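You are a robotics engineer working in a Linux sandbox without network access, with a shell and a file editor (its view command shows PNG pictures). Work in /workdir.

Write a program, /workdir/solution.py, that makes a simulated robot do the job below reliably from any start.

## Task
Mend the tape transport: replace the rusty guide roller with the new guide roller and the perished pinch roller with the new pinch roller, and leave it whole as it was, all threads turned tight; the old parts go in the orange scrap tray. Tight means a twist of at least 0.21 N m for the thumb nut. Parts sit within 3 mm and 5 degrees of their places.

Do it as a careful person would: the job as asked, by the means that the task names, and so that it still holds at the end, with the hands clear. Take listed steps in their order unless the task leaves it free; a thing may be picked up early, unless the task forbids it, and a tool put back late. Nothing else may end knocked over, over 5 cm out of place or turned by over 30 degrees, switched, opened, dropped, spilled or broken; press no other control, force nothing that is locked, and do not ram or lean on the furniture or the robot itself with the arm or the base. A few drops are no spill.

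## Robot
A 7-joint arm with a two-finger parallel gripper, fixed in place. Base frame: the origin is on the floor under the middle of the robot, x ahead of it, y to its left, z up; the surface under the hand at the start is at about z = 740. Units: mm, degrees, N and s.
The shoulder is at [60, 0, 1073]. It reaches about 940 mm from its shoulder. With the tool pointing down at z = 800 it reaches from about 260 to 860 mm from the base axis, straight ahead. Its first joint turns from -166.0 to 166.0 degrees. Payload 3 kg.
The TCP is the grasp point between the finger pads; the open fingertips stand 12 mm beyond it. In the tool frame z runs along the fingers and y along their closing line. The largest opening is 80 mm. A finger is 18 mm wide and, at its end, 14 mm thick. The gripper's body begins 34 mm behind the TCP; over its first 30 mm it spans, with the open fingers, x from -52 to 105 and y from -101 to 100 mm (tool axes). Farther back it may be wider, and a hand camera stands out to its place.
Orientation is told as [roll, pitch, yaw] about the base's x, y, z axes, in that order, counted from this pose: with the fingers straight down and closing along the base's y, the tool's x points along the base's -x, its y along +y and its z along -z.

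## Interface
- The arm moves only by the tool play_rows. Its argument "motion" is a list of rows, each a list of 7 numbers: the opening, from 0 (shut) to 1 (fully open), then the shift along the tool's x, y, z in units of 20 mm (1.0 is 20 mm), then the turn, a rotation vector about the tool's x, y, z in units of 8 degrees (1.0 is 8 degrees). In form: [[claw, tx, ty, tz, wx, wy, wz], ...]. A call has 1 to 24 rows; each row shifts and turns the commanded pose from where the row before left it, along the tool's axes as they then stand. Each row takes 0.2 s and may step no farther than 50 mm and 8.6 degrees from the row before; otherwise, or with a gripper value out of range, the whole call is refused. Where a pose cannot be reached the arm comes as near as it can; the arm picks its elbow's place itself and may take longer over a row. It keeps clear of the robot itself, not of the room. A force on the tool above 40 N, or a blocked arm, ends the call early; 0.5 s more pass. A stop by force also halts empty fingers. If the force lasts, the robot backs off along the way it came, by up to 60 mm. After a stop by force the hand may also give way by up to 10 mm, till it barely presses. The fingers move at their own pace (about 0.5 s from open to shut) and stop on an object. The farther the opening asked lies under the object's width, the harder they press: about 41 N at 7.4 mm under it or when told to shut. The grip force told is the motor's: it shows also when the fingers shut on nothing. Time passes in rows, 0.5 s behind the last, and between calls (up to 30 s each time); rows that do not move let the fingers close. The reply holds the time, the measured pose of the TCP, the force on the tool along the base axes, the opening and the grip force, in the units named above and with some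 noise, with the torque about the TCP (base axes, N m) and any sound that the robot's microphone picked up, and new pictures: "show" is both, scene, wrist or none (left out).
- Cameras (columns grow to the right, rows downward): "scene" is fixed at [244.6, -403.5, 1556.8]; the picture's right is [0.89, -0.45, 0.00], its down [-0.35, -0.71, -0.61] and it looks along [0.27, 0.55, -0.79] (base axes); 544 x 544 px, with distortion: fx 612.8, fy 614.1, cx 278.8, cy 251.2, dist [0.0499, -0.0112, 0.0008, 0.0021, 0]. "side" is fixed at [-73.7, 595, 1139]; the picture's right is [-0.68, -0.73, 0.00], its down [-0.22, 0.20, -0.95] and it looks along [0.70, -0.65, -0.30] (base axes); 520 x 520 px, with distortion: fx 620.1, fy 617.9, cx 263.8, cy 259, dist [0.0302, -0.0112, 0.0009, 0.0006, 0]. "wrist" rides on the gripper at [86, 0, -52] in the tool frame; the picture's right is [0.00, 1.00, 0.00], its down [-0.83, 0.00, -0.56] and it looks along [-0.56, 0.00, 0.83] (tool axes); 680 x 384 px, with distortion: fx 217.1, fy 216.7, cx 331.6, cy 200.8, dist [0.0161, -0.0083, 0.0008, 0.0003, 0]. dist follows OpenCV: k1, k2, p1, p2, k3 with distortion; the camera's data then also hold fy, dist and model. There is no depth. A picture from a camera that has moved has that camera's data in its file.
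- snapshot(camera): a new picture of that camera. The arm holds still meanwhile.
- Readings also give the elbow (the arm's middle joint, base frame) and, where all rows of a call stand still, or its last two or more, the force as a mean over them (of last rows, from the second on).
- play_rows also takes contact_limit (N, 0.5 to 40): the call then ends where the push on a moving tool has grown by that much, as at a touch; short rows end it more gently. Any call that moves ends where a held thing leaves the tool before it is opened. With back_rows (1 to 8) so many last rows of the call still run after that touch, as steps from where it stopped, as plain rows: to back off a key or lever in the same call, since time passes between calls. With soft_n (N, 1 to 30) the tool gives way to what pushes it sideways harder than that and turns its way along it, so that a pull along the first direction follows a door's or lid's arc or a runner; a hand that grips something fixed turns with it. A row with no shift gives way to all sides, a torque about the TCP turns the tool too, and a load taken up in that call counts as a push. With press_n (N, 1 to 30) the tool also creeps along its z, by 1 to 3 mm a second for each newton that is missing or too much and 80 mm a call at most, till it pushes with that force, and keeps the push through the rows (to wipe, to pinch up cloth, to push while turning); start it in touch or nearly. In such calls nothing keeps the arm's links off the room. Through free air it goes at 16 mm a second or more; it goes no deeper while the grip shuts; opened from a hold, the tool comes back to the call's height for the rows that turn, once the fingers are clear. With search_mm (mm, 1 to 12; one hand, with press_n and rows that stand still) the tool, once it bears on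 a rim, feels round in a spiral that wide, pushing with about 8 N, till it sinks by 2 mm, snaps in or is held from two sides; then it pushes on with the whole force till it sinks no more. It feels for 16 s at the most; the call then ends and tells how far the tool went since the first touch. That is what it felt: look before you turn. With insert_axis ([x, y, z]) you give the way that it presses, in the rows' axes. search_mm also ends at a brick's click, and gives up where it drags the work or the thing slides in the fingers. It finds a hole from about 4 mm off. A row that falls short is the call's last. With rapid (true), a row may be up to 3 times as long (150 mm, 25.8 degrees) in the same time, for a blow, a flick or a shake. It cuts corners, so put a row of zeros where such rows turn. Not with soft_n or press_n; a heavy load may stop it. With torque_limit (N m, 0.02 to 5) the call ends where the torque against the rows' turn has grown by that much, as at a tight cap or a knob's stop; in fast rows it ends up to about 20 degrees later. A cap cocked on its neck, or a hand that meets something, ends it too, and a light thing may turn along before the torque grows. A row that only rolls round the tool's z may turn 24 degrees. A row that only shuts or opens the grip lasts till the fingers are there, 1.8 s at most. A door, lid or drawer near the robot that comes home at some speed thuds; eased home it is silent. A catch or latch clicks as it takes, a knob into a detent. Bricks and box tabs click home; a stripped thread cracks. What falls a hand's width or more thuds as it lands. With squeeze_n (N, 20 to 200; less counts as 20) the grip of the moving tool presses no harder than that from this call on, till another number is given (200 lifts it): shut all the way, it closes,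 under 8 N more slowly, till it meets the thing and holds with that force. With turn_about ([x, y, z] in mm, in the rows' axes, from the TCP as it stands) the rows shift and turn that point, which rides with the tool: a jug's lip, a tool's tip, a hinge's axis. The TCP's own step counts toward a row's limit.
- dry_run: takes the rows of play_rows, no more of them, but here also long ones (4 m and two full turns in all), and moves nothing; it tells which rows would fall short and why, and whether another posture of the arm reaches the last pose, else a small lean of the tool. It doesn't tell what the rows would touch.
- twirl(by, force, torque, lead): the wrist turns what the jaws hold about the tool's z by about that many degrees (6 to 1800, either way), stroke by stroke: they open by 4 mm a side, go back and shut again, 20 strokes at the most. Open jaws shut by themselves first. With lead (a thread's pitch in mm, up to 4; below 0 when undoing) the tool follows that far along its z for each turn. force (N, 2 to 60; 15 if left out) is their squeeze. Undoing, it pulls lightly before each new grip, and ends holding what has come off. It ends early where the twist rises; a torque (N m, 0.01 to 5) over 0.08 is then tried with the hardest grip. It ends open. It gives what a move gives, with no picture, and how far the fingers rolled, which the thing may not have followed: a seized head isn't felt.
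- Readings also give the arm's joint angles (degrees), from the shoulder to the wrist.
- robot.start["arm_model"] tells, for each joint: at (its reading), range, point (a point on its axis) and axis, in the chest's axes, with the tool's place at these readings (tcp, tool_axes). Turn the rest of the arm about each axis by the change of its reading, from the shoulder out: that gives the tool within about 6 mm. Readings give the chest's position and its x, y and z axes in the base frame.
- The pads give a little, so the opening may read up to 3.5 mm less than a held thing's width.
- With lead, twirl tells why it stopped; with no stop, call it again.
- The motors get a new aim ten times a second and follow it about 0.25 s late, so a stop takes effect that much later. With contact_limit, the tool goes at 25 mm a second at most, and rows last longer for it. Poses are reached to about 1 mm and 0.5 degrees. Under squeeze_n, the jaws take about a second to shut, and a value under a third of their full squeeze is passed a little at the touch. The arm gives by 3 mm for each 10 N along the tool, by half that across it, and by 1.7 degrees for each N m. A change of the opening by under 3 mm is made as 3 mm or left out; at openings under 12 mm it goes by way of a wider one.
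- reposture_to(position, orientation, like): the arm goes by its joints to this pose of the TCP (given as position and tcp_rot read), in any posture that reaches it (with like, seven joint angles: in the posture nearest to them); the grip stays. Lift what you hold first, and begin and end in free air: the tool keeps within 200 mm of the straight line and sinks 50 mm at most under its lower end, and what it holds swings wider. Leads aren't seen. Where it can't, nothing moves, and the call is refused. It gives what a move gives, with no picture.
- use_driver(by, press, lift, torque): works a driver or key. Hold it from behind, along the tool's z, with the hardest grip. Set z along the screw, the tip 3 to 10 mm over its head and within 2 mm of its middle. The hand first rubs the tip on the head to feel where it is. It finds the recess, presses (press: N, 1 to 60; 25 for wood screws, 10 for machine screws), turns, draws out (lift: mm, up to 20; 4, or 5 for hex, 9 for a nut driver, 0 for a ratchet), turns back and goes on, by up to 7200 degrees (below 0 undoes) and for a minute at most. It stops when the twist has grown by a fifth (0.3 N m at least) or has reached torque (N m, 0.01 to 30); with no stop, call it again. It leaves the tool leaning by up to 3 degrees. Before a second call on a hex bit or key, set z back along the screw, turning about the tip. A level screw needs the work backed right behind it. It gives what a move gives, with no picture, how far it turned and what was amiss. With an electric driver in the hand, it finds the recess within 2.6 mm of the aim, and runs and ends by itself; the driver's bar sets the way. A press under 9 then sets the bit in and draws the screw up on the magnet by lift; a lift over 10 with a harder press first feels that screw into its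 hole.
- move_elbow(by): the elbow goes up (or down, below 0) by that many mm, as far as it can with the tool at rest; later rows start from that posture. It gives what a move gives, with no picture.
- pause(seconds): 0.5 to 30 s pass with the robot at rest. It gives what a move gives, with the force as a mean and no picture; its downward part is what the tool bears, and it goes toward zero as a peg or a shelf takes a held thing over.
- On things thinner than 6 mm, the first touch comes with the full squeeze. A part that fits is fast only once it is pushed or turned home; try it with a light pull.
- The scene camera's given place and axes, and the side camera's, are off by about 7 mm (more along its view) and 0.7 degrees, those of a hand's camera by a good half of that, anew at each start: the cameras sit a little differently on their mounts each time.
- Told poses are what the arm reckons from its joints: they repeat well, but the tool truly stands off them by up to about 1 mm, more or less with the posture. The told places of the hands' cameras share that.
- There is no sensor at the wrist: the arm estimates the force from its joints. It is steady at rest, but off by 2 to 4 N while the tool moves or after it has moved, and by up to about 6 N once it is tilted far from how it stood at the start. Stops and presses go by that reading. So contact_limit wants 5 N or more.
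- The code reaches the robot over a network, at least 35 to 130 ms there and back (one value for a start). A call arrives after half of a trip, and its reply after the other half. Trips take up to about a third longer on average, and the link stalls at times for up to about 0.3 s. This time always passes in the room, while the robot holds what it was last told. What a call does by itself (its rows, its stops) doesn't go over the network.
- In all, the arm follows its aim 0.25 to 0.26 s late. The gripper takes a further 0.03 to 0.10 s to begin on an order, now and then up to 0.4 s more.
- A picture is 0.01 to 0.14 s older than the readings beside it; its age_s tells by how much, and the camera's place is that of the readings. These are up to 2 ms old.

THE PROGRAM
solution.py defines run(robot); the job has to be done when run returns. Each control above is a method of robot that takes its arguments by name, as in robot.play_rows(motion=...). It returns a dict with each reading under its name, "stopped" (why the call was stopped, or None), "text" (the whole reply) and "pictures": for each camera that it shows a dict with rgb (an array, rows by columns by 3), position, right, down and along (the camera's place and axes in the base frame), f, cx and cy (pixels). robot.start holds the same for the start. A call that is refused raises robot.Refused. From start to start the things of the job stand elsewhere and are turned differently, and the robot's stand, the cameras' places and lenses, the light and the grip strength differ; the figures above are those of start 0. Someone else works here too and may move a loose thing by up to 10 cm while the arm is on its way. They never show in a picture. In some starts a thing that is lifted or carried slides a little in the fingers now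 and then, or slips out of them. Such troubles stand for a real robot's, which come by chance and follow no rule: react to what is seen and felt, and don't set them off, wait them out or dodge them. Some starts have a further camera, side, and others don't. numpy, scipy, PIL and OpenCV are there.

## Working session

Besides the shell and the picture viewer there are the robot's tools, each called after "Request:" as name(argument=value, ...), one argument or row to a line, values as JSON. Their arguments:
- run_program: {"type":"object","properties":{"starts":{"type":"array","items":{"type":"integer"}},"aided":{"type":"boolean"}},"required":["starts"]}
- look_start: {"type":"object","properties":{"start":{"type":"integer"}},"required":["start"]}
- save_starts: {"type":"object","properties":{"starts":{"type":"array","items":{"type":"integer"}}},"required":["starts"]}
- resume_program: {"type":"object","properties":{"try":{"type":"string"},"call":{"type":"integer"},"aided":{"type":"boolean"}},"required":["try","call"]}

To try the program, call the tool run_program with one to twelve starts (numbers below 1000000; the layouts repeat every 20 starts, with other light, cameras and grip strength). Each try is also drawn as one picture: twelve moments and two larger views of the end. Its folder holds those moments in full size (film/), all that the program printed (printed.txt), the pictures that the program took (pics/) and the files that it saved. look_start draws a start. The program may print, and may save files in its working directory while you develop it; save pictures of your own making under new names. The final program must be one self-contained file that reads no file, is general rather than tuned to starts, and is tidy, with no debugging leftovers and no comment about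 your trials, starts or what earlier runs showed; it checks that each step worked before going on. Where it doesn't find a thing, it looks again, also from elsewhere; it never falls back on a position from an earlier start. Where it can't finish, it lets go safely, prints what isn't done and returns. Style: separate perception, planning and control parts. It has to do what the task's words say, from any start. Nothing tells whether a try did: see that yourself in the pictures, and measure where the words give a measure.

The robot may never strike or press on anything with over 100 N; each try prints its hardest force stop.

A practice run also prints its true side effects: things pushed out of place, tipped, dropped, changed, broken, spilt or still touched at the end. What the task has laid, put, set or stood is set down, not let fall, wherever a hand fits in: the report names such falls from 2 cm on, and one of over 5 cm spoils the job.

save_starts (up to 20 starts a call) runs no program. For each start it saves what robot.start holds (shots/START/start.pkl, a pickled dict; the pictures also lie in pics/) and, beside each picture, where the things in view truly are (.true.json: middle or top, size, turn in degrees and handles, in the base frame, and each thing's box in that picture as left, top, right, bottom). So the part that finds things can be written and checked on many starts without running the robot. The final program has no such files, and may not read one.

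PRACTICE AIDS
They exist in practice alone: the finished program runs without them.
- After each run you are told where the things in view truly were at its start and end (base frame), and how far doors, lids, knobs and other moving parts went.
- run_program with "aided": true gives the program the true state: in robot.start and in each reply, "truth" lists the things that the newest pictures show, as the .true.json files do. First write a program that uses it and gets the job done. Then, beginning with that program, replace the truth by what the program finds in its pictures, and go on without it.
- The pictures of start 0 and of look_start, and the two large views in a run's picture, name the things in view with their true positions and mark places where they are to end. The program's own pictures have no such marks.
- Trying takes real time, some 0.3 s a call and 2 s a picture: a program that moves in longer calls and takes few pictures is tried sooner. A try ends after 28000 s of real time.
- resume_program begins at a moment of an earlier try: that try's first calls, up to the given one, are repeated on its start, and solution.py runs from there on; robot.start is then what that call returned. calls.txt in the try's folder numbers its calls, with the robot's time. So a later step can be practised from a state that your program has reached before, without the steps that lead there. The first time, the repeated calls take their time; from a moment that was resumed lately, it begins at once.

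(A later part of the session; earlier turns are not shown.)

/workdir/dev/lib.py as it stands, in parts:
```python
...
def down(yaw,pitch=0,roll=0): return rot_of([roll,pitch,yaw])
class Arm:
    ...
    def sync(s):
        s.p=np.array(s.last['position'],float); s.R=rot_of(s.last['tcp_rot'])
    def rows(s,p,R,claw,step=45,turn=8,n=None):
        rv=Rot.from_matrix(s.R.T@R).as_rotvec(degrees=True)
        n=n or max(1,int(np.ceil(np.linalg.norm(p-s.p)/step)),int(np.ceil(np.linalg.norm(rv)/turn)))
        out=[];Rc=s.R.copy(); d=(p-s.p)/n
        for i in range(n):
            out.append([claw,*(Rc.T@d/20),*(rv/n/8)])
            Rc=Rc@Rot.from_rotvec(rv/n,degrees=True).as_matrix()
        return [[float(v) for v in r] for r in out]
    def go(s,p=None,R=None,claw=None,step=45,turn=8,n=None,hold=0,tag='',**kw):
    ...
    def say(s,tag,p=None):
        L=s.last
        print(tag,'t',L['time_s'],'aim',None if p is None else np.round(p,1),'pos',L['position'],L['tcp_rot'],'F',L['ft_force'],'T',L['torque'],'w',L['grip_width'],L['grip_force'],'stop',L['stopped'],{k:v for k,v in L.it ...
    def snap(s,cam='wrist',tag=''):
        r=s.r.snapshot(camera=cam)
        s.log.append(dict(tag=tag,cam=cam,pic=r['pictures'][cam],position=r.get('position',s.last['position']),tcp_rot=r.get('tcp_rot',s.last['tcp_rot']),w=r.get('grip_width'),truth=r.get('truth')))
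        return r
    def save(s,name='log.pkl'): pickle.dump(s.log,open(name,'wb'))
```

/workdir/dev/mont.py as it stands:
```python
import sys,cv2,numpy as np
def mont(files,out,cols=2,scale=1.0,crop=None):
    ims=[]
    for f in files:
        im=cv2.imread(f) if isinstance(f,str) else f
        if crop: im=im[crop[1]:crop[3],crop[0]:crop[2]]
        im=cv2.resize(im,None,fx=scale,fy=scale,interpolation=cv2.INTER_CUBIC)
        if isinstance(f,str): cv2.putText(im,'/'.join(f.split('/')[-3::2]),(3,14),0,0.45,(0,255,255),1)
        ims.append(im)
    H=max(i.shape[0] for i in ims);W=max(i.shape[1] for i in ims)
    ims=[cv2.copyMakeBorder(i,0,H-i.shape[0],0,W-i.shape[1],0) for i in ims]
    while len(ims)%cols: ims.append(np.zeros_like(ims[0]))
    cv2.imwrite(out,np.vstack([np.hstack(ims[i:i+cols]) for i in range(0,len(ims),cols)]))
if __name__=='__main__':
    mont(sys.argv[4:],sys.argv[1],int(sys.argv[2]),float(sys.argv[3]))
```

View /tmp/a.png

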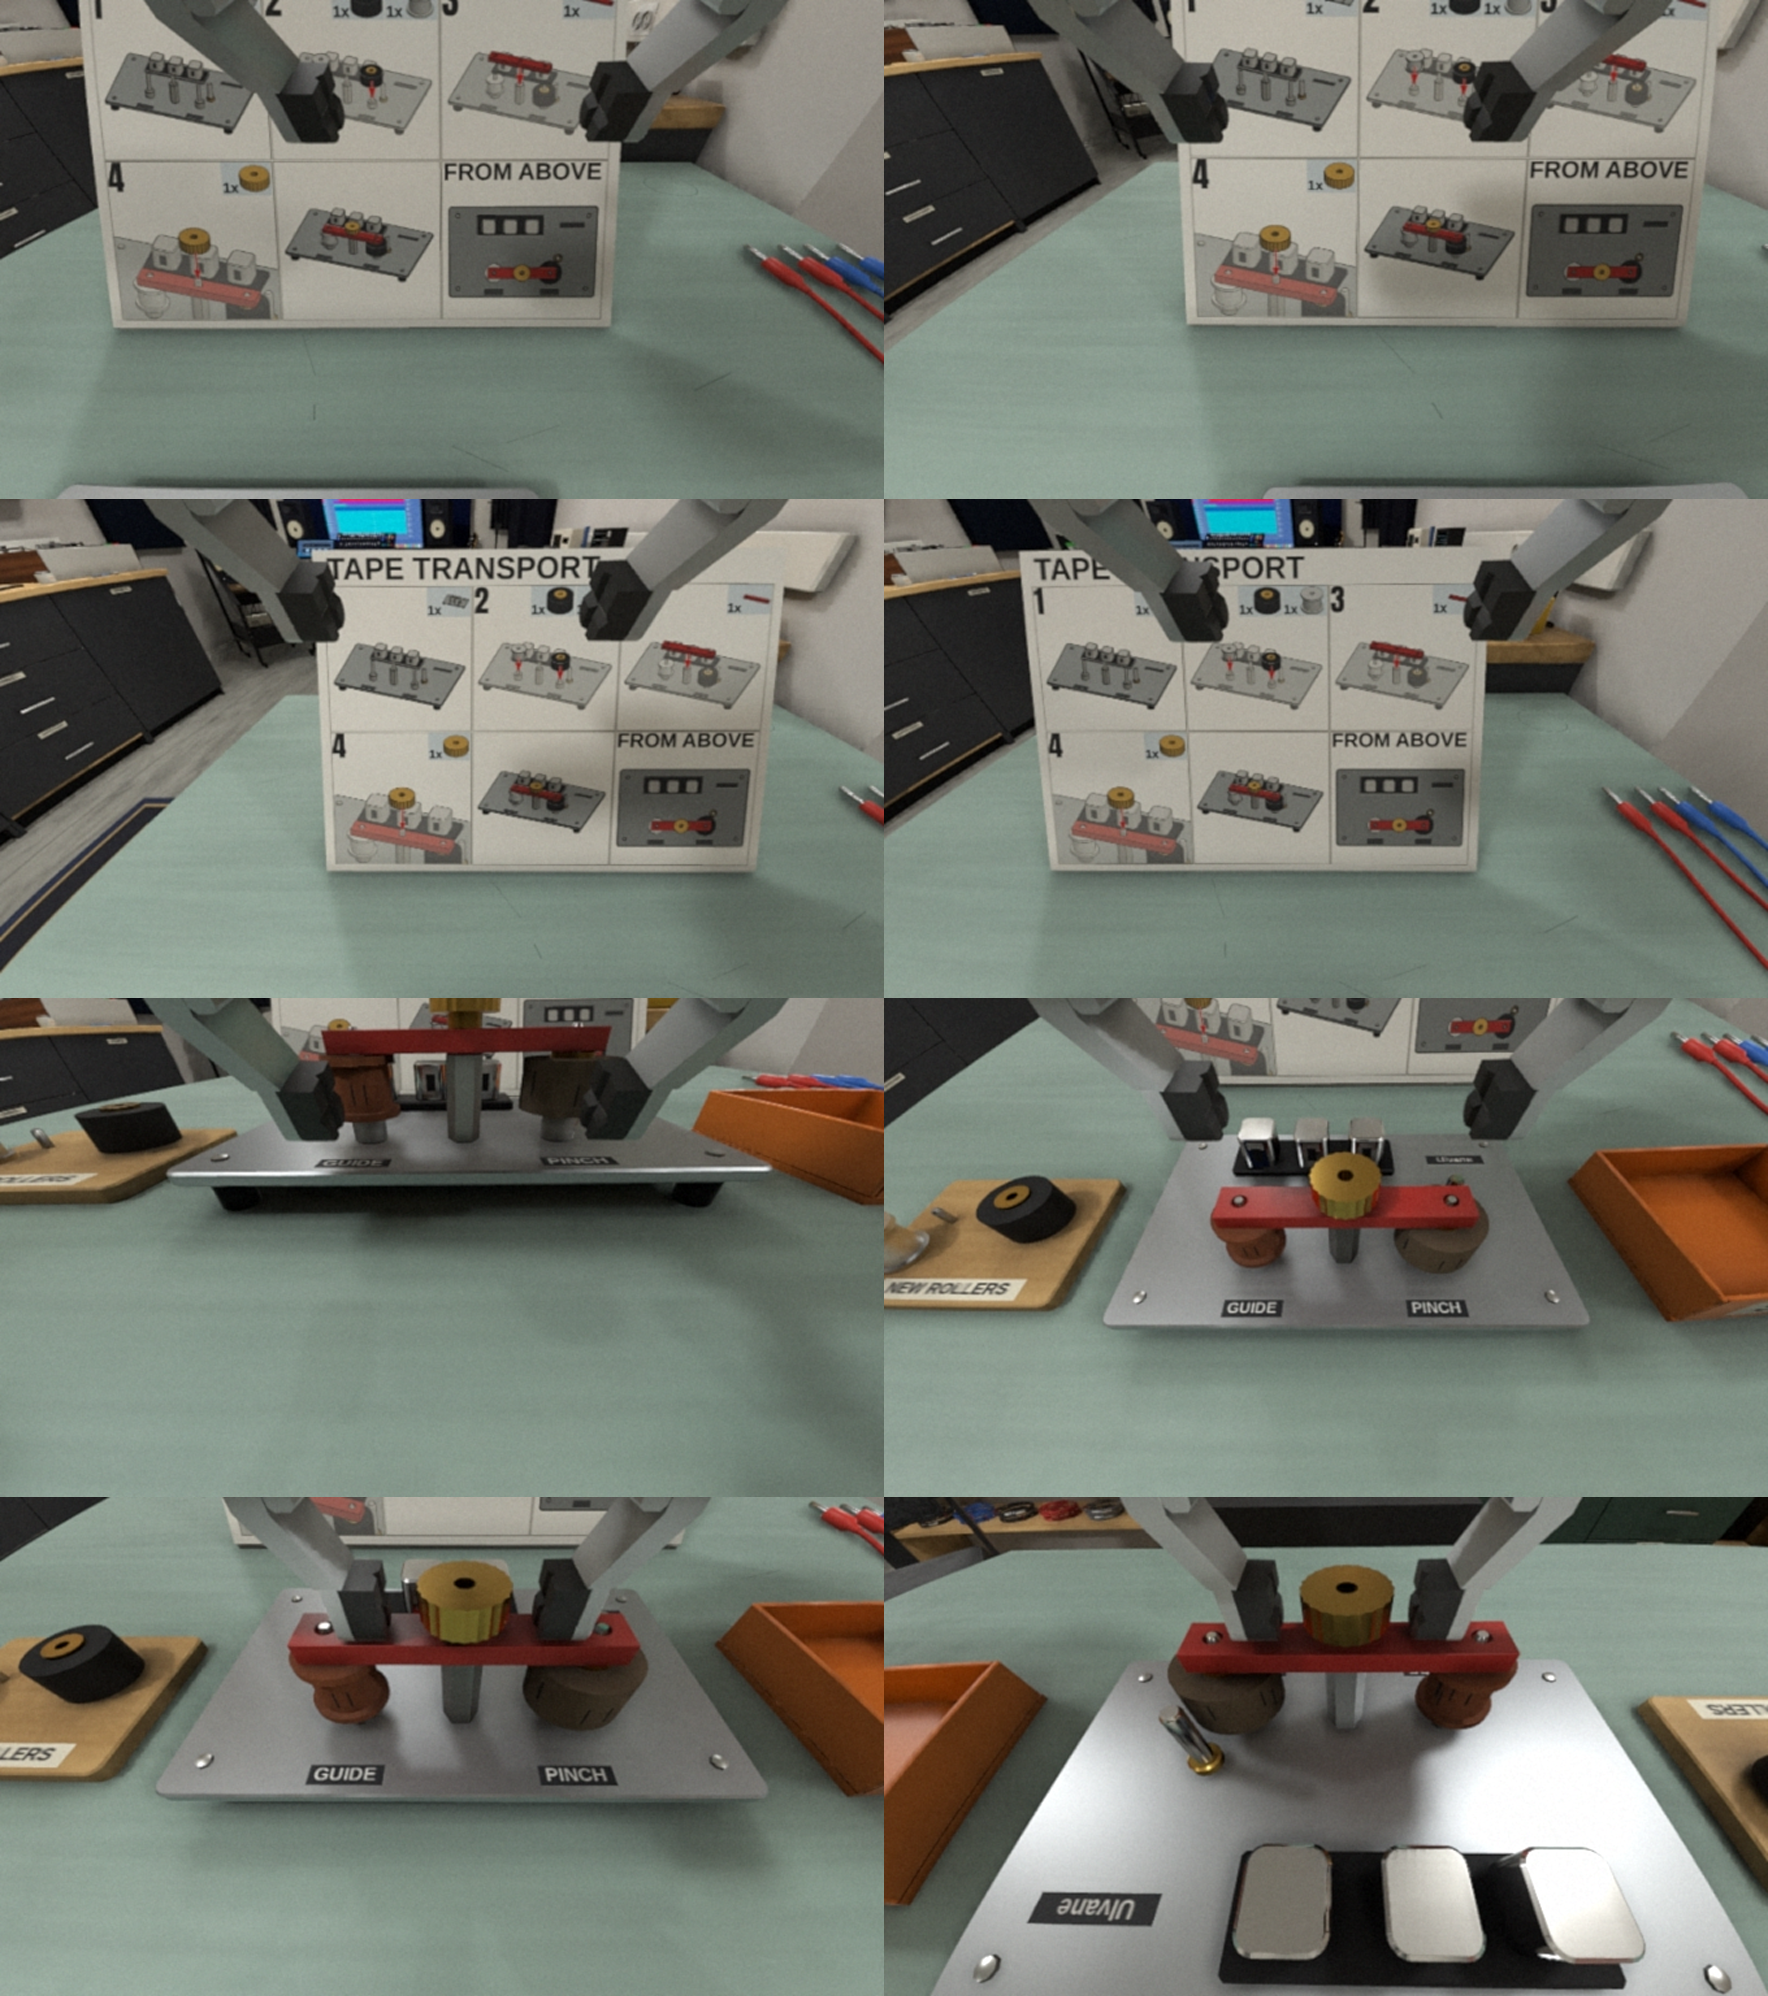

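```bash
cd /workdir; python3 - <<'E'
s=open('dev/lib.py').read()
s=s.replace("""        print(tag,'t',L['time_s']""","""        skip=("joints allow a turn about the tool's z of",'stops so far')
        L={k:v for k,v in L.items() if k not in skip}
        print(tag,'t',L['time_s']""")
s+='''
    def truth(s,name):
        r=s.r.snapshot(camera='scene')
        t=[t for t in r['truth'] if t['name']==name]
        print('   TRUTH',[(x['name'],x['centre'],x['yaw'],x['tilt']) for x in t]); return t[0] if t else None
    def grip(s,claw,n=4,**kw):
        s.claw=claw; s.last=s.r.play_rows(motion=[[claw,0,0,0,0,0,0]]*n,**kw); s.say('grip')
'''
open('dev/lib.py','w').write(s)
E
cat > dev/e1.py <<'E'
def run(robot):
    a=Arm(robot)
    c=np.array([501,50,814.])
    a.go(c+[0,0,60],down(90),claw=0.6,tag='above')
    a.go(c+[0,0,7],down(90),claw=0.6,step=10,tag='at nut'); a.snap()
    for i in range(3):
        r=robot.twirl(by=-1800,force=20,lead=-1.0); a.last=r; a.say('twirl'); print(r['text'].split('chest axes')[1]); a.snap()
        a.truth('thumb nut')
        if r['grip_force']>3: break
    a.claw=0
    a.sync(); a.go(a.p+[0,0,30],step=10,tag='lift'); a.snap()
    a.go(R=down(-60)); a.go(R=down(0))
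    a.go([400,50,860],down(0)); a.snap()
    a.go([400,50,760],down(0),step=20); a.go([400,50,745],down(0),contact_limit=6,step=2,tag='setdown')
    a.grip(0.6); a.go([400,50,860]); a.snap(); a.truth('thumb nut')
    a.go(c+[0,0,60],down(0)); a.snap()
    a.go(c+[0,0,60],down(90),claw=0.5); a.snap()
    a.go([501,50,806],down(90),step=10,contact_limit=10,tag='at bridge'); a.snap()
    a.grip(0,6,squeeze_n=40); a.snap()
    a.go([501,50,850],down(90),step=4,tag='lift'); a.snap();a.truth('roller bridge')
    a.go([350,50,850],down(90)); 
    a.go([350,50,765],down(90),step=20); a.go([350,50,740],down(90),contact_limit=6,step=2,tag='setdown')
    a.grip(0.5); a.go([350,50,860]); a.snap(); a.truth('roller bridge')
    a.go([501,50,860],down(0)); a.snap()
    a.save()
E
cat dev/lib.py dev/e1.py > solution.py
```

```text
(no output)
```

Request:
run_program(
  starts=[0],
  aided=true,
)

```text
start 0: the program ran to its end; ended at 248 s after 44 calls; force stops 1, the hardest at 40 N; side effects: none; picture: runs/004_start0/film.png
truly, at the start (base frame, mm): guide roller middle [509.0, 327.0, 761.0], turned 131.0 degrees; pinch roller middle [535.0, 250.0, 761.0], turned -90.0 degrees; roller bridge middle [501.0, 50.0, 803.0], turned -90.0 degrees; thumb nut middle [501.0, 50.0, 814.0], turned -90.0 degrees; rusty guide roller middle [501.0, 96.0, 786.0], turned -90.0 degrees; perished pinch roller middle [501.0, 4.0, 786.0], turned -90.0 degrees; orange scrap tray top [528.0, -192.0, 744.0], turned -87.0 degrees; roller board middle [525.0, 280.0, 750.0], turned -90.0 degrees; tape transport plate middle [535.0, 50.0, 777.0], turned -90.0 degrees
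truly, at the end (base frame, mm): guide roller middle [509.0, 327.0, 761.0], turned 131.0 degrees; pinch roller middle [535.0, 250.0, 761.0], turned -90.0 degrees; roller bridge middle [349.0, 48.0, 744.0], turned -89.0 degrees; thumb nut middle [400.0, 51.0, 747.0], turned 15.0 degrees; rusty guide roller middle [496.0, 96.0, 786.0], turned -89.0 degrees; perished pinch roller middle [497.0, 4.0, 786.0], turned -90.0 degrees; orange scrap tray top [528.0, -192.0, 744.0], turned -87.0 degrees; tape transport plate middle [531.0, 50.0, 777.0], turned -90.0 degrees; roller board middle [525.0, 280.0, 750.0], turned -90.0 degrees; scrap tray middle [528.0, -192.0, 755.0], turned -87.0 degrees; tape transport leaflet middle [815.0, 50.0, 873.0], turned -90.0 degrees
ged by as much as was asked; the commanded pose now lies on the row's line, as far along as the tool got"}
grip t 221.4 aim None pos [400.1, 50.7, 758.5] [0.1, -0.1, -0.3] F [-0.4, -3.3, -0.7] T [0.35, -0.03, 0.05] w 48.6 0.1 stop None {'mean force': [-0.36, -3.34, -0.88]}
 t 222.5 aim [400.  50. 860.] pos [399.7, 49.5, 859.8] [0.2, -0.2, -0.3] F [-3.7, -1.3, 0.0] T [0.07, -0.35, 0.04] w 48.6 0.0 stop None {}
   TRUTH [('thumb nut', [400.0, 51.0, 747.0], 15.0, 0)]
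 t 224.0 aim [501.  50. 874.] pos [501.2, 50.3, 874.0] [-0.4, 0.3, 0.2] F [-2.0, -1.5, 0.0] T [0.04, -0.09, 0.02] w 48.6 0.0 stop None {}
 t 227.0 aim [501.  50. 874.] pos [501.4, 50.7, 873.8] [0.0, 0.0, 89.9] F [-2.5, -2.4, -1.1] T [0.12, -0.24, -0.04] w 40.5 0.1 stop None {}
at bridge t 230.4 aim [501.  50. 806.] pos [501.3, 50.9, 805.8] [0.0, 0.0, 89.7] F [-0.9, -2.0, 0.5] T [0.21, -0.18, -0.06] w 40.5 0.0 stop None {}
grip t 232.4 aim None pos [497.2, 51.1, 805.1] [0.4, 0.0, 90.2] F [-10.7, -0.9, 2.2] T [0.03, 0.02, -0.06] w 17.7 40.9 stop None {'mean force': [-9.36, -1.11, 2.32]}
lift t 235.4 aim [501.  50. 850.] pos [504.1, 49.5, 850.4] [-0.2, -0.2, 89.7] F [-3.2, -1.7, -2.2] T [0.16, -0.2, -0.06] w 17.7 40.5 stop None {}
   TRUTH [('roller bridge', [504.0, 48.0, 848.0], -90.0, 1)]
 t 237.4 aim [350.  50. 850.] pos [350.2, 49.2, 848.6] [-0.2, -0.1, 90.1] F [-2.6, -1.3, -0.6] T [0.17, -0.09, -0.05] w 17.7 40.3 stop None {}
 t 240.2 aim [350.  50. 765.] pos [350.4, 49.8, 765.3] [-0.3, -0.1, 90.2] F [-3.9, -0.9, -1.7] T [-0.04, -0.5, 0.03] w 17.7 41.1 stop None {}
setdown t 242.4 aim [350.  50. 740.] pos [350.3, 49.9, 752.8] [-0.1, 0.2, 89.8] F [-2.0, -2.9, 0.2] T [0.06, -0.13, 0.14] w 17.7 41.4 stop stopped in row 9: the force on the tool passed its limit at 40 N (the readings are from after the stop); the commanded pose is now the measured one {'stopped in row 9': 'the force on the tool passed its limit at 40 N (the readings are from after the stop); the commanded pose is now the measured one'}
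grip t 244.0 aim None pos [350.3, 49.9, 752.7] [-0.1, 0.2, 89.8] F [-1.8, -1.3, 0.0] T [-0.08, -0.11, 0.15] w 39.6 0.1 stop None {'mean force': [-1.71, -1.27, 0.03]}
 t 245.2 aim [350.  50. 860.] pos [349.5, 49.6, 859.9] [-0.1, 0.1, 89.8] F [-3.1, -2.0, -0.4] T [0.07, -0.32, 0.0] w 39.6 0.1 stop None {}
   TRUTH [('roller bridge', [349.0, 48.0, 744.0], -89.0, 0)]
 t 248.3 aim [501.  50. 860.] pos [501.9, 50.4, 860.2] [0.2, 0.0, -0.1] F [-3.6, -2.0, -0.3] T [0.19, -0.33, -0.09] w 39.6 0.1 stop None {}
```

```bash
cd /workdir; cut -c1-420 $(ls -d runs/* | tail -1)/printed.txt
```

```text
above t 3.0 aim [501.  50. 874.] pos [500.9, 49.9, 874.0] [0.3, 0.0, 90.4] F [-1.6, -1.0, 1.3] T [0.04, -0.2, -0.07] w 48.0 0.0 stop None {}
at nut t 4.7 aim [501.  50. 821.] pos [501.6, 49.7, 822.0] [-0.1, 0.3, 89.7] F [-1.5, -1.2, 1.4] T [0.06, -0.13, 0.06] w 48.0 0.0 stop None {}
twirl t 68.6 aim None pos [500.9, 50.1, 824.7] [-0.1, 0.1, -120.2] F [-0.7, -3.0, -0.9] T [0.31, -0.1, 0.06] w 43.5 0.1 stop None {'mean force': [-0.66, -2.96, -0.82], 'fingers rolled': -870.0, 'strokes': 6}
: [[1.0, 0.0, 0.0], [0.0, 1.0, 0.0], [0.0, 0.0, 1.0]]
fingers rolled: -870.0
strokes: 6
   TRUTH [('thumb nut', [501.0, 50.0, 816.0], 59.0, 0)]
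twirl t 140.3 aim None pos [501.1, 50.1, 827.4] [0.2, -0.5, -119.0] F [-1.1, -1.8, -1.2] T [0.25, 0.01, -0.19] w 42.6 0.0 stop None {'mean force': [-1.23, -1.86, -1.16], 'fingers rolled': -900.0, 'strokes': 6}
: [[1.0, 0.0, 0.0], [0.0, 1.0, 0.0], [0.0, 0.0, 1.0]]
fingers rolled: -900.0
strokes: 6
   TRUTH [('thumb nut', [501.0, 50.0, 819.0], -120.0, 0)]
twirl t 208.0 aim None pos [500.7, 50.4, 829.5] [0.3, 0.9, 85.7] F [-1.6, -1.9, 0.2] T [0.06, 0.04, 0.12] w 42.6 0.0 stop None {'mean force': [-1.63, -2.02, 0.18], 'fingers rolled': -625.0, 'strokes': 6}
: [[1.0, 0.0, 0.0], [0.0, 1.0, 0.0], [0.0, 0.0, 1.0]]
fingers rolled: -625.0
strokes: 6
   TRUTH [('thumb nut', [500.0, 50.0, 820.0], 102.0, 0)]
lift t 209.3 aim [500.7  50.4 859.5] pos [500.2, 50.7, 858.8] [0.3, 0.9, 85.7] F [-2.8, -1.7, -2.9] T [0.11, -0.23, -0.02] w 26.4 40.9 stop None {}
 t 213.8 aim [500.2  50.7 858.8] pos [500.5, 50.5, 858.7] [-0.2, 0.1, -59.9] F [-2.0, -2.4, 0.3] T [0.15, -0.06, 0.05] w 26.4 40.8 stop None {}
 t 215.9 aim [500.5  50.5 858.7] pos [500.5, 50.8, 859.2] [0.1, -0.2, -0.1] F [-1.0, -2.7, 0.3] T [0.35, -0.16, 0.0] w 26.4 41.3 stop None {}
 t 217.2 aim [400.  50. 860.] pos [399.9, 49.2, 859.8] [-0.1, -0.1, 0.3] F [-1.0, -1.5, -1.5] T [0.03, -0.03, -0.01] w 26.4 40.4 stop None {}
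 t 218.8 aim [400.  50. 760.] pos [400.2, 50.9, 759.5] [0.1, -0.1, -0.3] F [-1.1, -1.5, 0.3] T [0.16, -0.1, -0.05] w 26.4 41.3 stop None {}
setdown t 219.8 aim [400.  50. 745.] pos [400.1, 50.7, 758.5] [0.1, -0.1, -0.3] F [-0.3, -3.4, -1.3] T [0.34, -0.02, 0.09] w 26.4 41.2 stop stopped in row 2: the force on the tool changed by as much as was asked; the commanded pose now lies on the row's line, as far along as the tool got {'stopped in row 2': "the force on the tool changed by as much as was asked; the commanded pose now lies on the row's line, as far 
grip t 221.4 aim None pos [400.1, 50.7, 758.5] [0.1, -0.1, -0.3] F [-0.4, -3.3, -0.7] T [0.35, -0.03, 0.05] w 48.6 0.1 stop None {'mean force': [-0.36, -3.34, -0.88]}
 t 222.5 aim [400.  50. 860.] pos [399.7, 49.5, 859.8] [0.2, -0.2, -0.3] F [-3.7, -1.3, 0.0] T [0.07, -0.35, 0.04] w 48.6 0.0 stop None {}
   TRUTH [('thumb nut', [400.0, 51.0, 747.0], 15.0, 0)]
 t 224.0 aim [501.  50. 874.] pos [501.2, 50.3, 874.0] [-0.4, 0.3, 0.2] F [-2.0, -1.5, 0.0] T [0.04, -0.09, 0.02] w 48.6 0.0 stop None {}
 t 227.0 aim [501.  50. 874.] pos [501.4, 50.7, 873.8] [0.0, 0.0, 89.9] F [-2.5, -2.4, -1.1] T [0.12, -0.24, -0.04] w 40.5 0.1 stop None {}
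at bridge t 230.4 aim [501.  50. 806.] pos [501.3, 50.9, 805.8] [0.0, 0.0, 89.7] F [-0.9, -2.0, 0.5] T [0.21, -0.18, -0.06] w 40.5 0.0 stop None {}
grip t 232.4 aim None pos [497.2, 51.1, 805.1] [0.4, 0.0, 90.2] F [-10.7, -0.9, 2.2] T [0.03, 0.02, -0.06] w 17.7 40.9 stop None {'mean force': [-9.36, -1.11, 2.32]}
lift t 235.4 aim [501.  50. 850.] pos [504.1, 49.5, 850.4] [-0.2, -0.2, 89.7] F [-3.2, -1.7, -2.2] T [0.16, -0.2, -0.06] w 17.7 40.5 stop None {}
   TRUTH [('roller bridge', [504.0, 48.0, 848.0], -90.0, 1)]
 t 237.4 aim [350.  50. 850.] pos [350.2, 49.2, 848.6] [-0.2, -0.1, 90.1] F [-2.6, -1.3, -0.6] T [0.17, -0.09, -0.05] w 17.7 40.3 stop None {}
 t 240.2 aim [350.  50. 765.] pos [350.4, 49.8, 765.3] [-0.3, -0.1, 90.2] F [-3.9, -0.9, -1.7] T [-0.04, -0.5, 0.03] w 17.7 41.1 stop None {}
setdown t 242.4 aim [350.  50. 740.] pos [350.3, 49.9, 752.8] [-0.1, 0.2, 89.8] F [-2.0, -2.9, 0.2] T [0.06, -0.13, 0.14] w 17.7 41.4 stop stopped in row 9: the force on the tool passed its limit at 40 N (the readings are from after the stop); the commanded pose is now the measured one {'stopped in row 9': 'the force on the tool passed its limit at 40 N (the readings are from after the stop); the commanded pose is no
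grip t 244.0 aim None pos [350.3, 49.9, 752.7] [-0.1, 0.2, 89.8] F [-1.8, -1.3, 0.0] T [-0.08, -0.11, 0.15] w 39.6 0.1 stop None {'mean force': [-1.71, -1.27, 0.03]}
 t 245.2 aim [350.  50. 860.] pos [349.5, 49.6, 859.9] [-0.1, 0.1, 89.8] F [-3.1, -2.0, -0.4] T [0.07, -0.32, 0.0] w 39.6 0.1 stop None {}
   TRUTH [('roller bridge', [349.0, 48.0, 744.0], -89.0, 0)]
 t 248.3 aim [501.  50. 860.] pos [501.9, 50.4, 860.2] [0.2, 0.0, -0.1] F [-3.6, -2.0, -0.3] T [0.19, -0.33, -0.09] w 39.6 0.1 stop None {}
```

```bash
cd /workdir; python3 - <<'E'
import sys; sys.path.insert(0,'dev')
import cv2,glob,pickle
from mont import mont
L=pickle.load(open('runs/004_start0/log.pkl','rb'))
for i,l in enumerate(L): print(i,l['position'],l['tcp_rot'],[(t['name'][:6],t['centre'],t['yaw']) for t in l['truth'] if t['name'] in('tape transport plate','thumb nut','roller bridge')])
mont([cv2.rotate(L[i]['pic']['rgb'][:,:,::-1].copy(),cv2.ROTATE_180) for i in (3,4,5,6,7,11,12,13)],'/tmp/a.png',2,1.6,crop=(90,20,590,330))
E
```

```text
0 [501.6, 49.7, 822.0] [-0.1, 0.3, 89.7] [('roller', [501.0, 50.0, 803.0], -90.0), ('thumb ', [501.0, 50.0, 814.0], -90.0), ('tape t', [535.0, 50.0, 777.0], -90.0)]
1 [500.9, 50.1, 824.7] [-0.1, 0.1, -120.2] [('roller', [501.0, 50.0, 803.0], -90.0), ('thumb ', [501.0, 50.0, 816.0], 59.0), ('tape t', [535.0, 50.0, 777.0], -90.0)]
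2 [501.1, 50.1, 827.4] [0.2, -0.5, -119.0] [('roller', [501.0, 50.0, 803.0], -90.0), ('thumb ', [501.0, 50.0, 819.0], -120.0), ('tape t', [535.0, 50.0, 777.0], -90.0)]
3 [500.7, 50.4, 829.5] [0.3, 0.9, 85.7] [('roller', [501.0, 50.0, 803.0], -90.0), ('thumb ', [500.0, 50.0, 820.0], 102.0), ('tape t', [534.0, 50.0, 777.0], -90.0)]
4 [500.2, 50.7, 858.8] [0.3, 0.9, 85.7] [('roller', [495.0, 50.0, 803.0], -90.0), ('thumb ', [500.0, 50.0, 848.0], 101.0), ('tape t', [530.0, 50.0, 777.0], -90.0)]
5 [399.9, 49.2, 859.8] [-0.1, -0.1, 0.3] [('roller', [495.0, 50.0, 803.0], -90.0), ('thumb ', [399.0, 49.0, 849.0], 16.0), ('tape t', [530.0, 50.0, 777.0], -90.0)]
6 [399.7, 49.5, 859.8] [0.2, -0.2, -0.3] [('roller', [495.0, 50.0, 803.0], -90.0), ('thumb ', [400.0, 51.0, 747.0], 15.0), ('tape t', [530.0, 50.0, 777.0], -90.0)]
7 [501.2, 50.3, 874.0] [-0.4, 0.3, 0.2] [('roller', [495.0, 50.0, 803.0], -90.0), ('thumb ', [400.0, 51.0, 747.0], 15.0), ('tape t', [530.0, 50.0, 777.0], -90.0)]
8 [501.4, 50.7, 873.8] [0.0, 0.0, 89.9] [('roller', [495.0, 50.0, 803.0], -90.0), ('thumb ', [400.0, 51.0, 747.0], 15.0), ('tape t', [530.0, 50.0, 777.0], -90.0)]
9 [501.3, 50.9, 805.8] [0.0, 0.0, 89.7] [('roller', [495.0, 50.0, 803.0], -90.0), ('thumb ', [400.0, 51.0, 747.0], 15.0), ('tape t', [530.0, 50.0, 777.0], -90.0)]
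10 [497.2, 51.1, 805.1] [0.4, 0.0, 90.2] [('roller', [497.0, 50.0, 803.0], -90.0), ('thumb ', [400.0, 51.0, 747.0], 15.0), ('tape t', [531.0, 50.0, 777.0], -90.0)]
11 [504.1, 49.5, 850.4] [-0.2, -0.2, 89.7] [('roller', [504.0, 48.0, 848.0], -90.0), ('thumb ', [400.0, 51.0, 747.0], 15.0), ('tape t', [531.0, 50.0, 777.0], -90.0)]
12 [349.5, 49.6, 859.9] [-0.1, 0.1, 89.8] [('roller', [349.0, 48.0, 744.0], -89.0), ('thumb ', [400.0, 51.0, 747.0], 15.0), ('tape t', [531.0, 50.0, 777.0], -90.0)]
13 [501.9, 50.4, 860.2] [0.2, 0.0, -0.1] [('roller', [349.0, 48.0, 744.0], -89.0), ('thumb ', [400.0, 51.0, 747.0], 15.0), ('tape t', [531.0, 50.0, 777.0], -90.0)]
```

View /tmp/a.png

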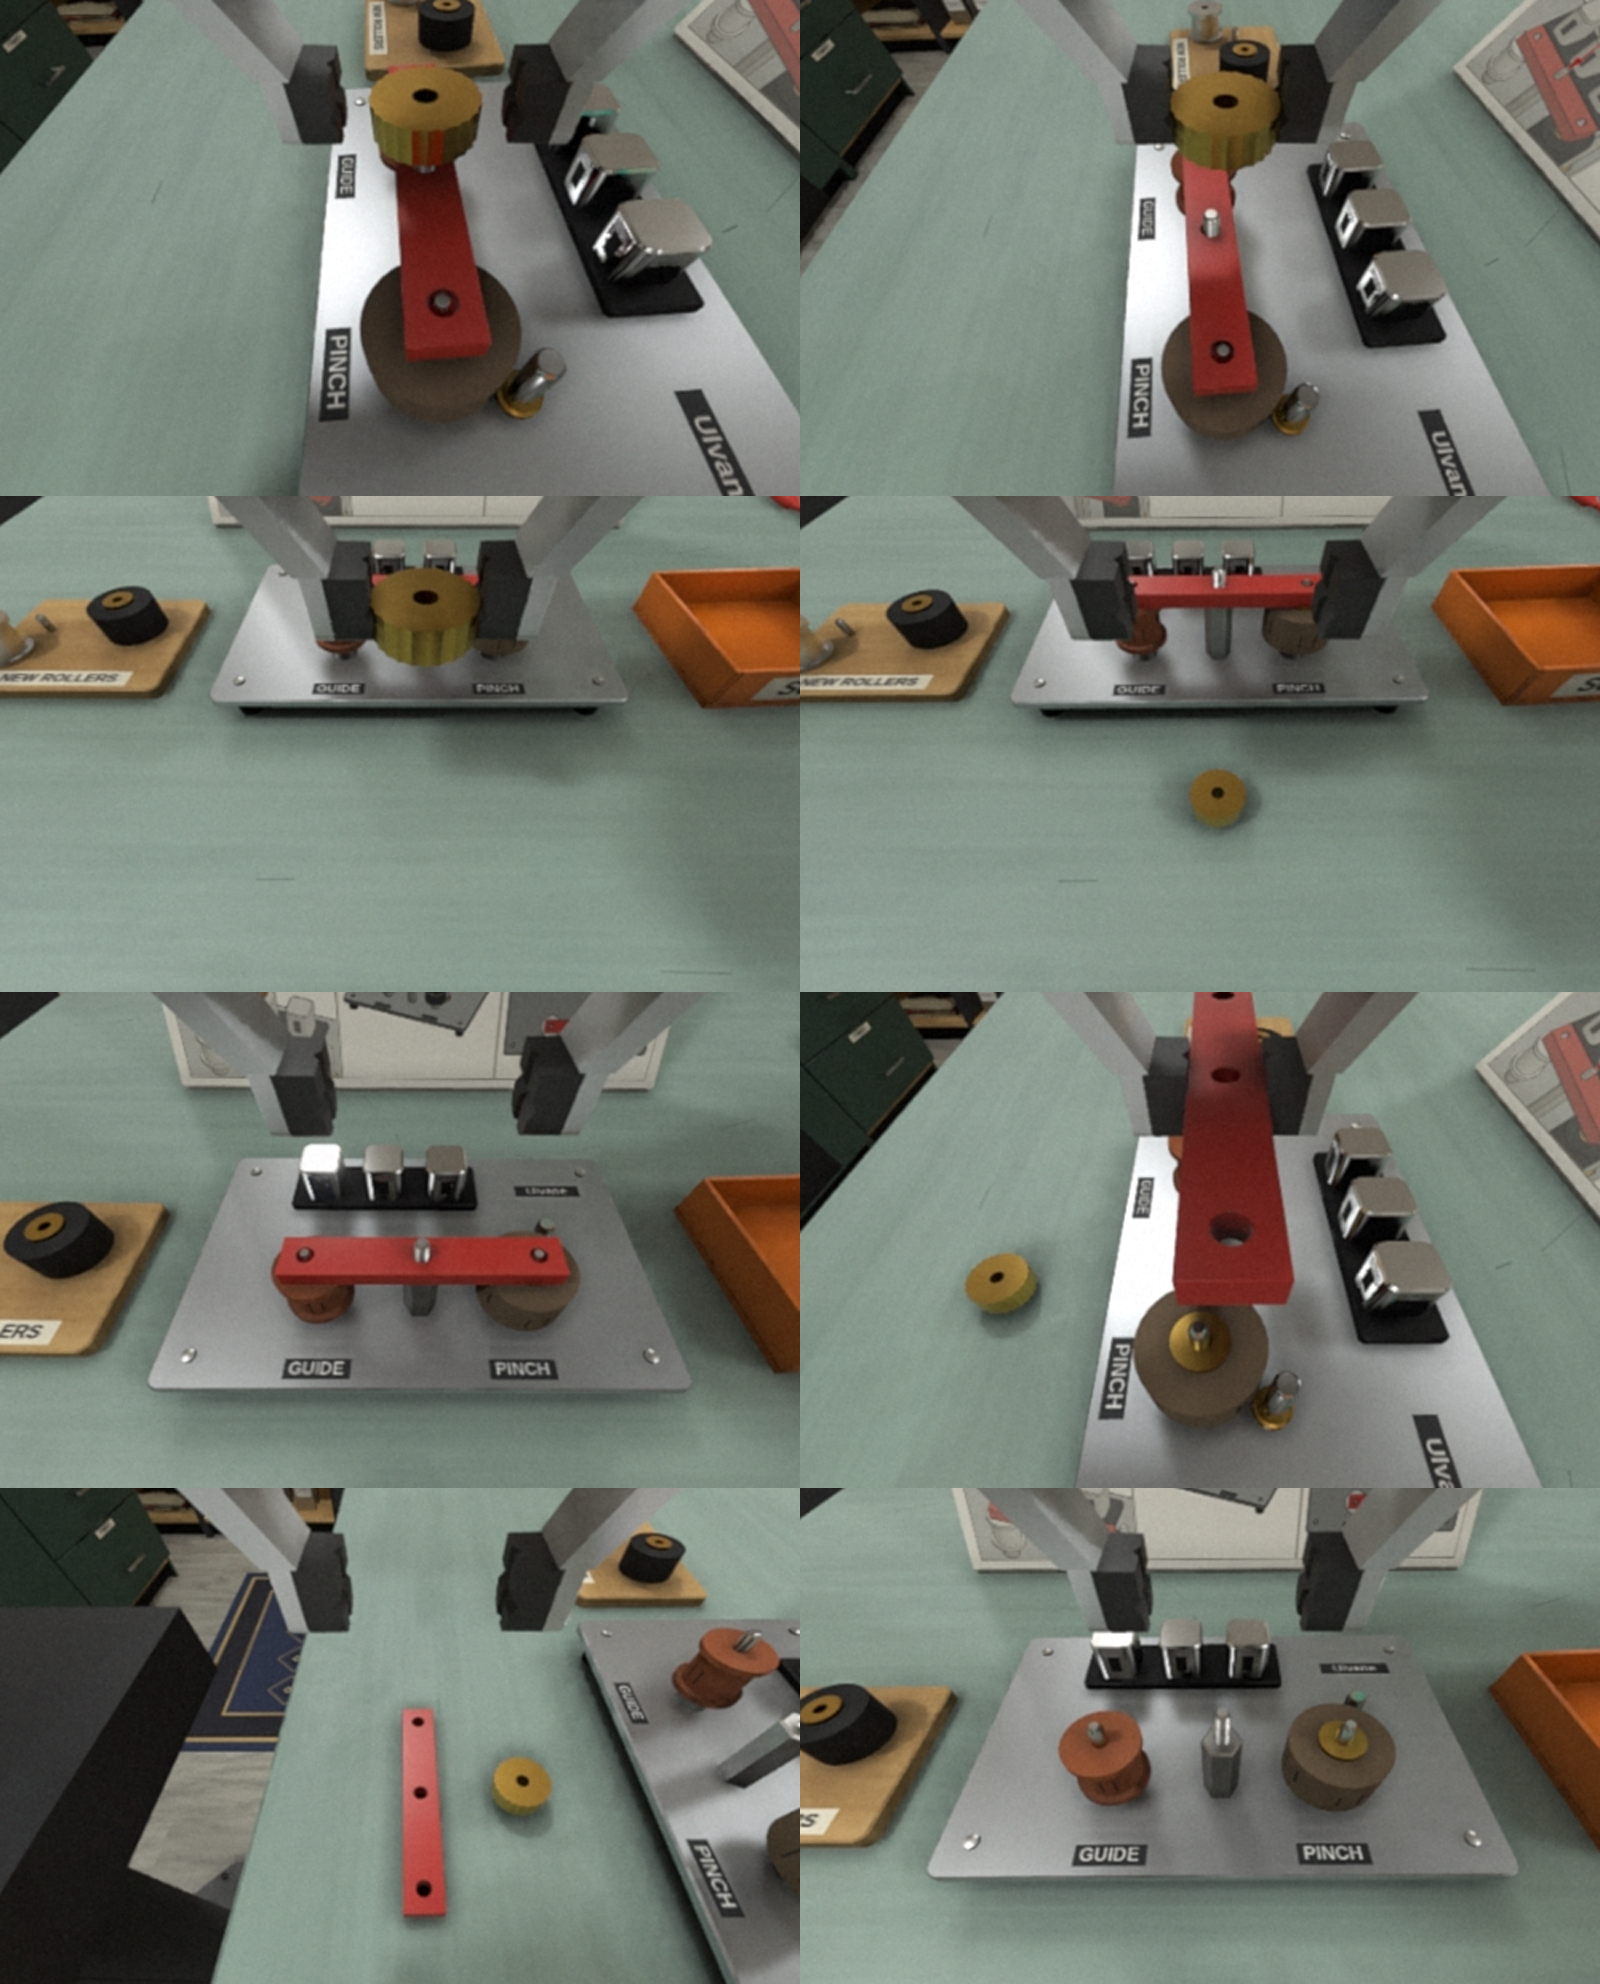

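```bash
cd /workdir; cat >> dev/lib.py <<'E'
    def play(s,rows,tag='',**kw):
        s.last=s.r.play_rows(motion=[[float(v) for v in r] for r in rows],**kw); s.claw=rows[-1][0]; s.say(tag); return s.last
    def settle(s,p,R,n=3,tol=0.25):
        for i in range(n):
            s.sync()
            if np.linalg.norm(s.p-p)<tol and Rot.from_matrix(s.R.T@R).magnitude()<0.003: break
            s.go(p,R,tag='  settle')
E
cat > dev/e1.py <<'E'
def run(robot):
    a=Arm(robot)
    c=np.array([501,50,814.])
    a.go(c+[0,0,60],down(-70),claw=0.55,tag='above')
    a.go(c+[0,0,7.5],down(-70),step=10,tag='at nut'); a.settle(c+[0,0,7.5],down(-70)); a.snap('side')
    for i in range(12):
        a.grip(0,1,squeeze_n=25)
        a.play([[0,0,0,-1/15/20,0,0,-3]]*10,'turn')
        T=a.truth('thumb nut'); a.truth('tape transport plate')
        if i>=8:
            a.play([[0,0,0,-1/20,0,0,0]]*2+[[0,0,0,0,0,0,0]]*2,'pull'); T2=a.truth('thumb nut'); a.truth('tape transport plate')
            a.play([[0,0,0,1/20,0,0,0]]*2,'back')
        if i==11: break
        a.grip(0.5,1)
        a.play([[0.5,0,0,0,0,0,3]]*10,'rewind')
    a.sync(); a.go(a.p+[0,0,15],step=3,tag='lift'); a.snap(); a.snap('side');a.truth('tape transport plate')
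    a.go(R=down(90)); a.go(R=down(0))
    a.go([400,-60,845],down(0)); a.snap(); a.snap('side')
    a.go([400,-60,758],down(0),step=20); a.go([400,-60,750],down(0),contact_limit=5,step=0.5,tag='setdown')
    a.grip(0.6); a.go([400,-60,860]); a.snap(); a.truth('thumb nut')
    a.go(c+[0,0,60],down(90),claw=0.45); 
    a.go([501,50,810],down(90),step=10,tag='at bridge'); a.settle(np.array([501,50,810]),down(90)); a.snap()
    a.grip(0,1,squeeze_n=40); a.snap()
    a.go([501,50,830],down(90),step=3,tag='lift'); a.snap();a.truth('roller bridge'); a.snap('side')
    a.go([400,50,830],down(90)); 
    a.go([400,50,757],down(90),step=20); a.go([400,50,749],down(90),contact_limit=5,step=0.5,tag='setdown')
    a.grip(0.5); a.go([400,50,860]); a.snap(); a.truth('roller bridge')
    for y,yaw,w,ty in ((96,90,0.65,-170),(4,135,0.75,-215)):
        p=np.array([501,y,795.])
        a.go([501,y,850],down(yaw),claw=w); a.snap()
        a.go(p,down(yaw),step=10,tag='at roller'); a.settle(p,down(yaw)); a.snap()
        a.grip(0,1,squeeze_n=40); a.snap()
        a.go(p+[0,0,45],down(yaw),step=3,tag='lift'); a.snap(); a.snap('side')
        a.go([528,ty,840],down(0)); a.snap()
        a.go([528,ty,770],down(0),step=20); a.go([528,ty,760],down(0),contact_limit=5,step=0.5,tag='setdown')
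        a.grip(w-0.05); a.go([528,ty,860]); a.snap()
    a.go([501,50,850],down(0),claw=1); a.snap(); a.snap('side')
    a.go([540,50,850],down(0),claw=1); a.snap()
    a.go([501,50,830],down(90)); a.snap()
    a.go([501,50,830],down(170)); a.snap()
    a.go([501,50,850],down(90))
    a.go([501,50,850],down(0))
    a.go([470,50,800],down(0,-18)); a.snap()
    a.go([470,50,900],down(0))
    a.save()
E
cat dev/lib.py dev/e1.py > solution.py
```

```text
(no output)
```

Request:
run_program(
  starts=[0],
  aided=true,
)

```text
start 0: the program ran to its end; ended at 201 s after 178 calls; force stops 2, the hardest at 40 N; side effects: none; picture: runs/005_start0/film.png
truly, at the start (base frame, mm): guide roller middle [509.0, 327.0, 761.0], turned 131.0 degrees; pinch roller middle [535.0, 250.0, 761.0], turned -90.0 degrees; roller bridge middle [501.0, 50.0, 803.0], turned -90.0 degrees; thumb nut middle [501.0, 50.0, 814.0], turned -90.0 degrees; rusty guide roller middle [501.0, 96.0, 786.0], turned -90.0 degrees; perished pinch roller middle [501.0, 4.0, 786.0], turned -90.0 degrees; orange scrap tray top [528.0, -192.0, 744.0], turned -87.0 degrees; roller board middle [525.0, 280.0, 750.0], turned -90.0 degrees; tape transport plate middle [535.0, 50.0, 777.0], turned -90.0 degrees
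truly, at the end (base frame, mm): guide roller middle [509.0, 327.0, 761.0], turned 131.0 degrees; pinch roller middle [535.0, 250.0, 761.0], turned -90.0 degrees; roller bridge middle [400.0, 50.0, 744.0], turned -89.0 degrees; thumb nut middle [400.0, -60.0, 747.0], turned 105.0 degrees; rusty guide roller middle [531.0, -171.0, 756.0], turned 180.0 degrees; perished pinch roller middle [530.0, -218.0, 756.0], turned 135.0 degrees; orange scrap tray top [529.0, -197.0, 744.0], turned -87.0 degrees; tape transport plate middle [535.0, 50.0, 777.0], turned -90.0 degrees; roller board middle [525.0, 280.0, 750.0], turned -90.0 degrees; scrap tray middle [529.0, -197.0, 755.0], turned -87.0 degrees; tape transport leaflet middle [815.0, 50.0, 873.0], turned -90.0 degrees
59.7 0.1 stop None {}
grip t 168.3 aim None pos [501.2, 3.6, 795.1] [-0.1, 0.3, 135.0] F [-2.6, 0.1, 0.7] T [-0.15, -0.2, -0.02] w 39.3 40.6 stop None {'mean force': [-2.6, 0.11, 0.64]}
lift t 171.9 aim [501.   4. 840.] pos [500.1, 3.9, 839.9] [0.0, -0.2, 135.0] F [-1.0, -1.1, -2.6] T [0.18, -0.14, -0.06] w 39.3 41.4 stop None {}
 t 176.0 aim [ 528. -215.  840.] pos [528.0, -215.6, 840.3] [-0.1, -0.1, 0.3] F [-0.1, -1.2, -1.5] T [0.23, -0.05, 0.01] w 39.3 40.8 stop None {}
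 t 177.4 aim [ 528. -215.  770.] pos [529.1, -216.1, 779.0] [1.0, -0.3, 0.0] F [-7.4, -0.7, 22.9] T [0.79, -0.07, 0.14] w 39.3 40.6 stop None {}
setdown t 179.0 aim [ 528. -215.  760.] pos [529.8, -215.5, 779.7] [0.4, -0.1, 0.0] F [-4.3, -1.3, 3.4] T [0.27, -0.36, 0.07] w 39.3 40.7 stop stopped in row 5: the force on the tool changed by as much as was asked; the commanded pose now lies on the row's line, as far along as the tool got {'stopped in row 5': "the force on the tool changed by as much as was asked; the commanded pose now lies on the row's line, as far along as the tool got"}
grip t 181.4 aim None pos [529.7, -215.3, 779.9] [0.3, 0.0, 0.0] F [-4.5, -2.6, 0.6] T [0.17, -0.36, 0.08] w 56.1 0.1 stop None {'mean force': [-4.42, -2.43, 0.77]}
 t 182.3 aim [ 528. -215.  860.] pos [525.9, -214.2, 858.6] [-0.2, 0.1, -0.4] F [-2.3, -2.8, -0.6] T [0.22, -0.3, -0.04] w 56.1 0.1 stop None {}
 t 184.9 aim [501.  50. 850.] pos [501.6, 50.2, 850.3] [0.1, -0.2, -0.2] F [-0.9, -1.2, -1.0] T [-0.02, -0.05, 0.04] w 80.1 0.1 stop None {}
 t 186.6 aim [540.  50. 850.] pos [539.4, 50.3, 850.1] [-0.1, 0.3, 0.4] F [-3.3, -1.3, 0.6] T [0.02, -0.4, -0.05] w 80.1 0.1 stop None {}
 t 189.6 aim [501.  50. 830.] pos [501.3, 50.7, 829.9] [-0.3, 0.2, 90.0] F [0.3, -1.3, -1.0] T [0.03, 0.03, 0.05] w 80.1 0.1 stop None {}
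 t 192.4 aim [501.  50. 830.] pos [500.4, 49.4, 829.5] [-0.1, -0.3, 170.1] F [-2.2, -0.3, -1.1] T [-0.04, -0.11, 0.07] w 80.1 0.0 stop None {}
 t 195.2 aim [501.  50. 850.] pos [501.5, 50.5, 850.4] [-0.1, 0.0, 89.5] F [-2.0, -2.3, 0.6] T [0.34, -0.16, 0.0] w 80.1 0.0 stop None {}
 t 198.2 aim [501.  50. 850.] pos [501.2, 49.4, 850.3] [-0.1, -0.2, -0.2] F [-0.8, -0.8, -0.5] T [0.03, -0.07, 0.08] w 80.1 0.1 stop None {}
 t 199.4 aim [470.  50. 800.] pos [469.1, 50.1, 800.1] [0.3, -17.7, 0.5] F [-2.9, -1.3, -0.2] T [0.21, -0.37, 0.08] w 80.1 0.1 stop None {}
 t 200.6 aim [470.  50. 900.] pos [469.9, 49.8, 900.1] [-0.2, -0.3, -0.2] F [-3.3, -3.1, -2.8] T [0.14, -0.16, 0.05] w 80.1 0.1 stop None {}
```

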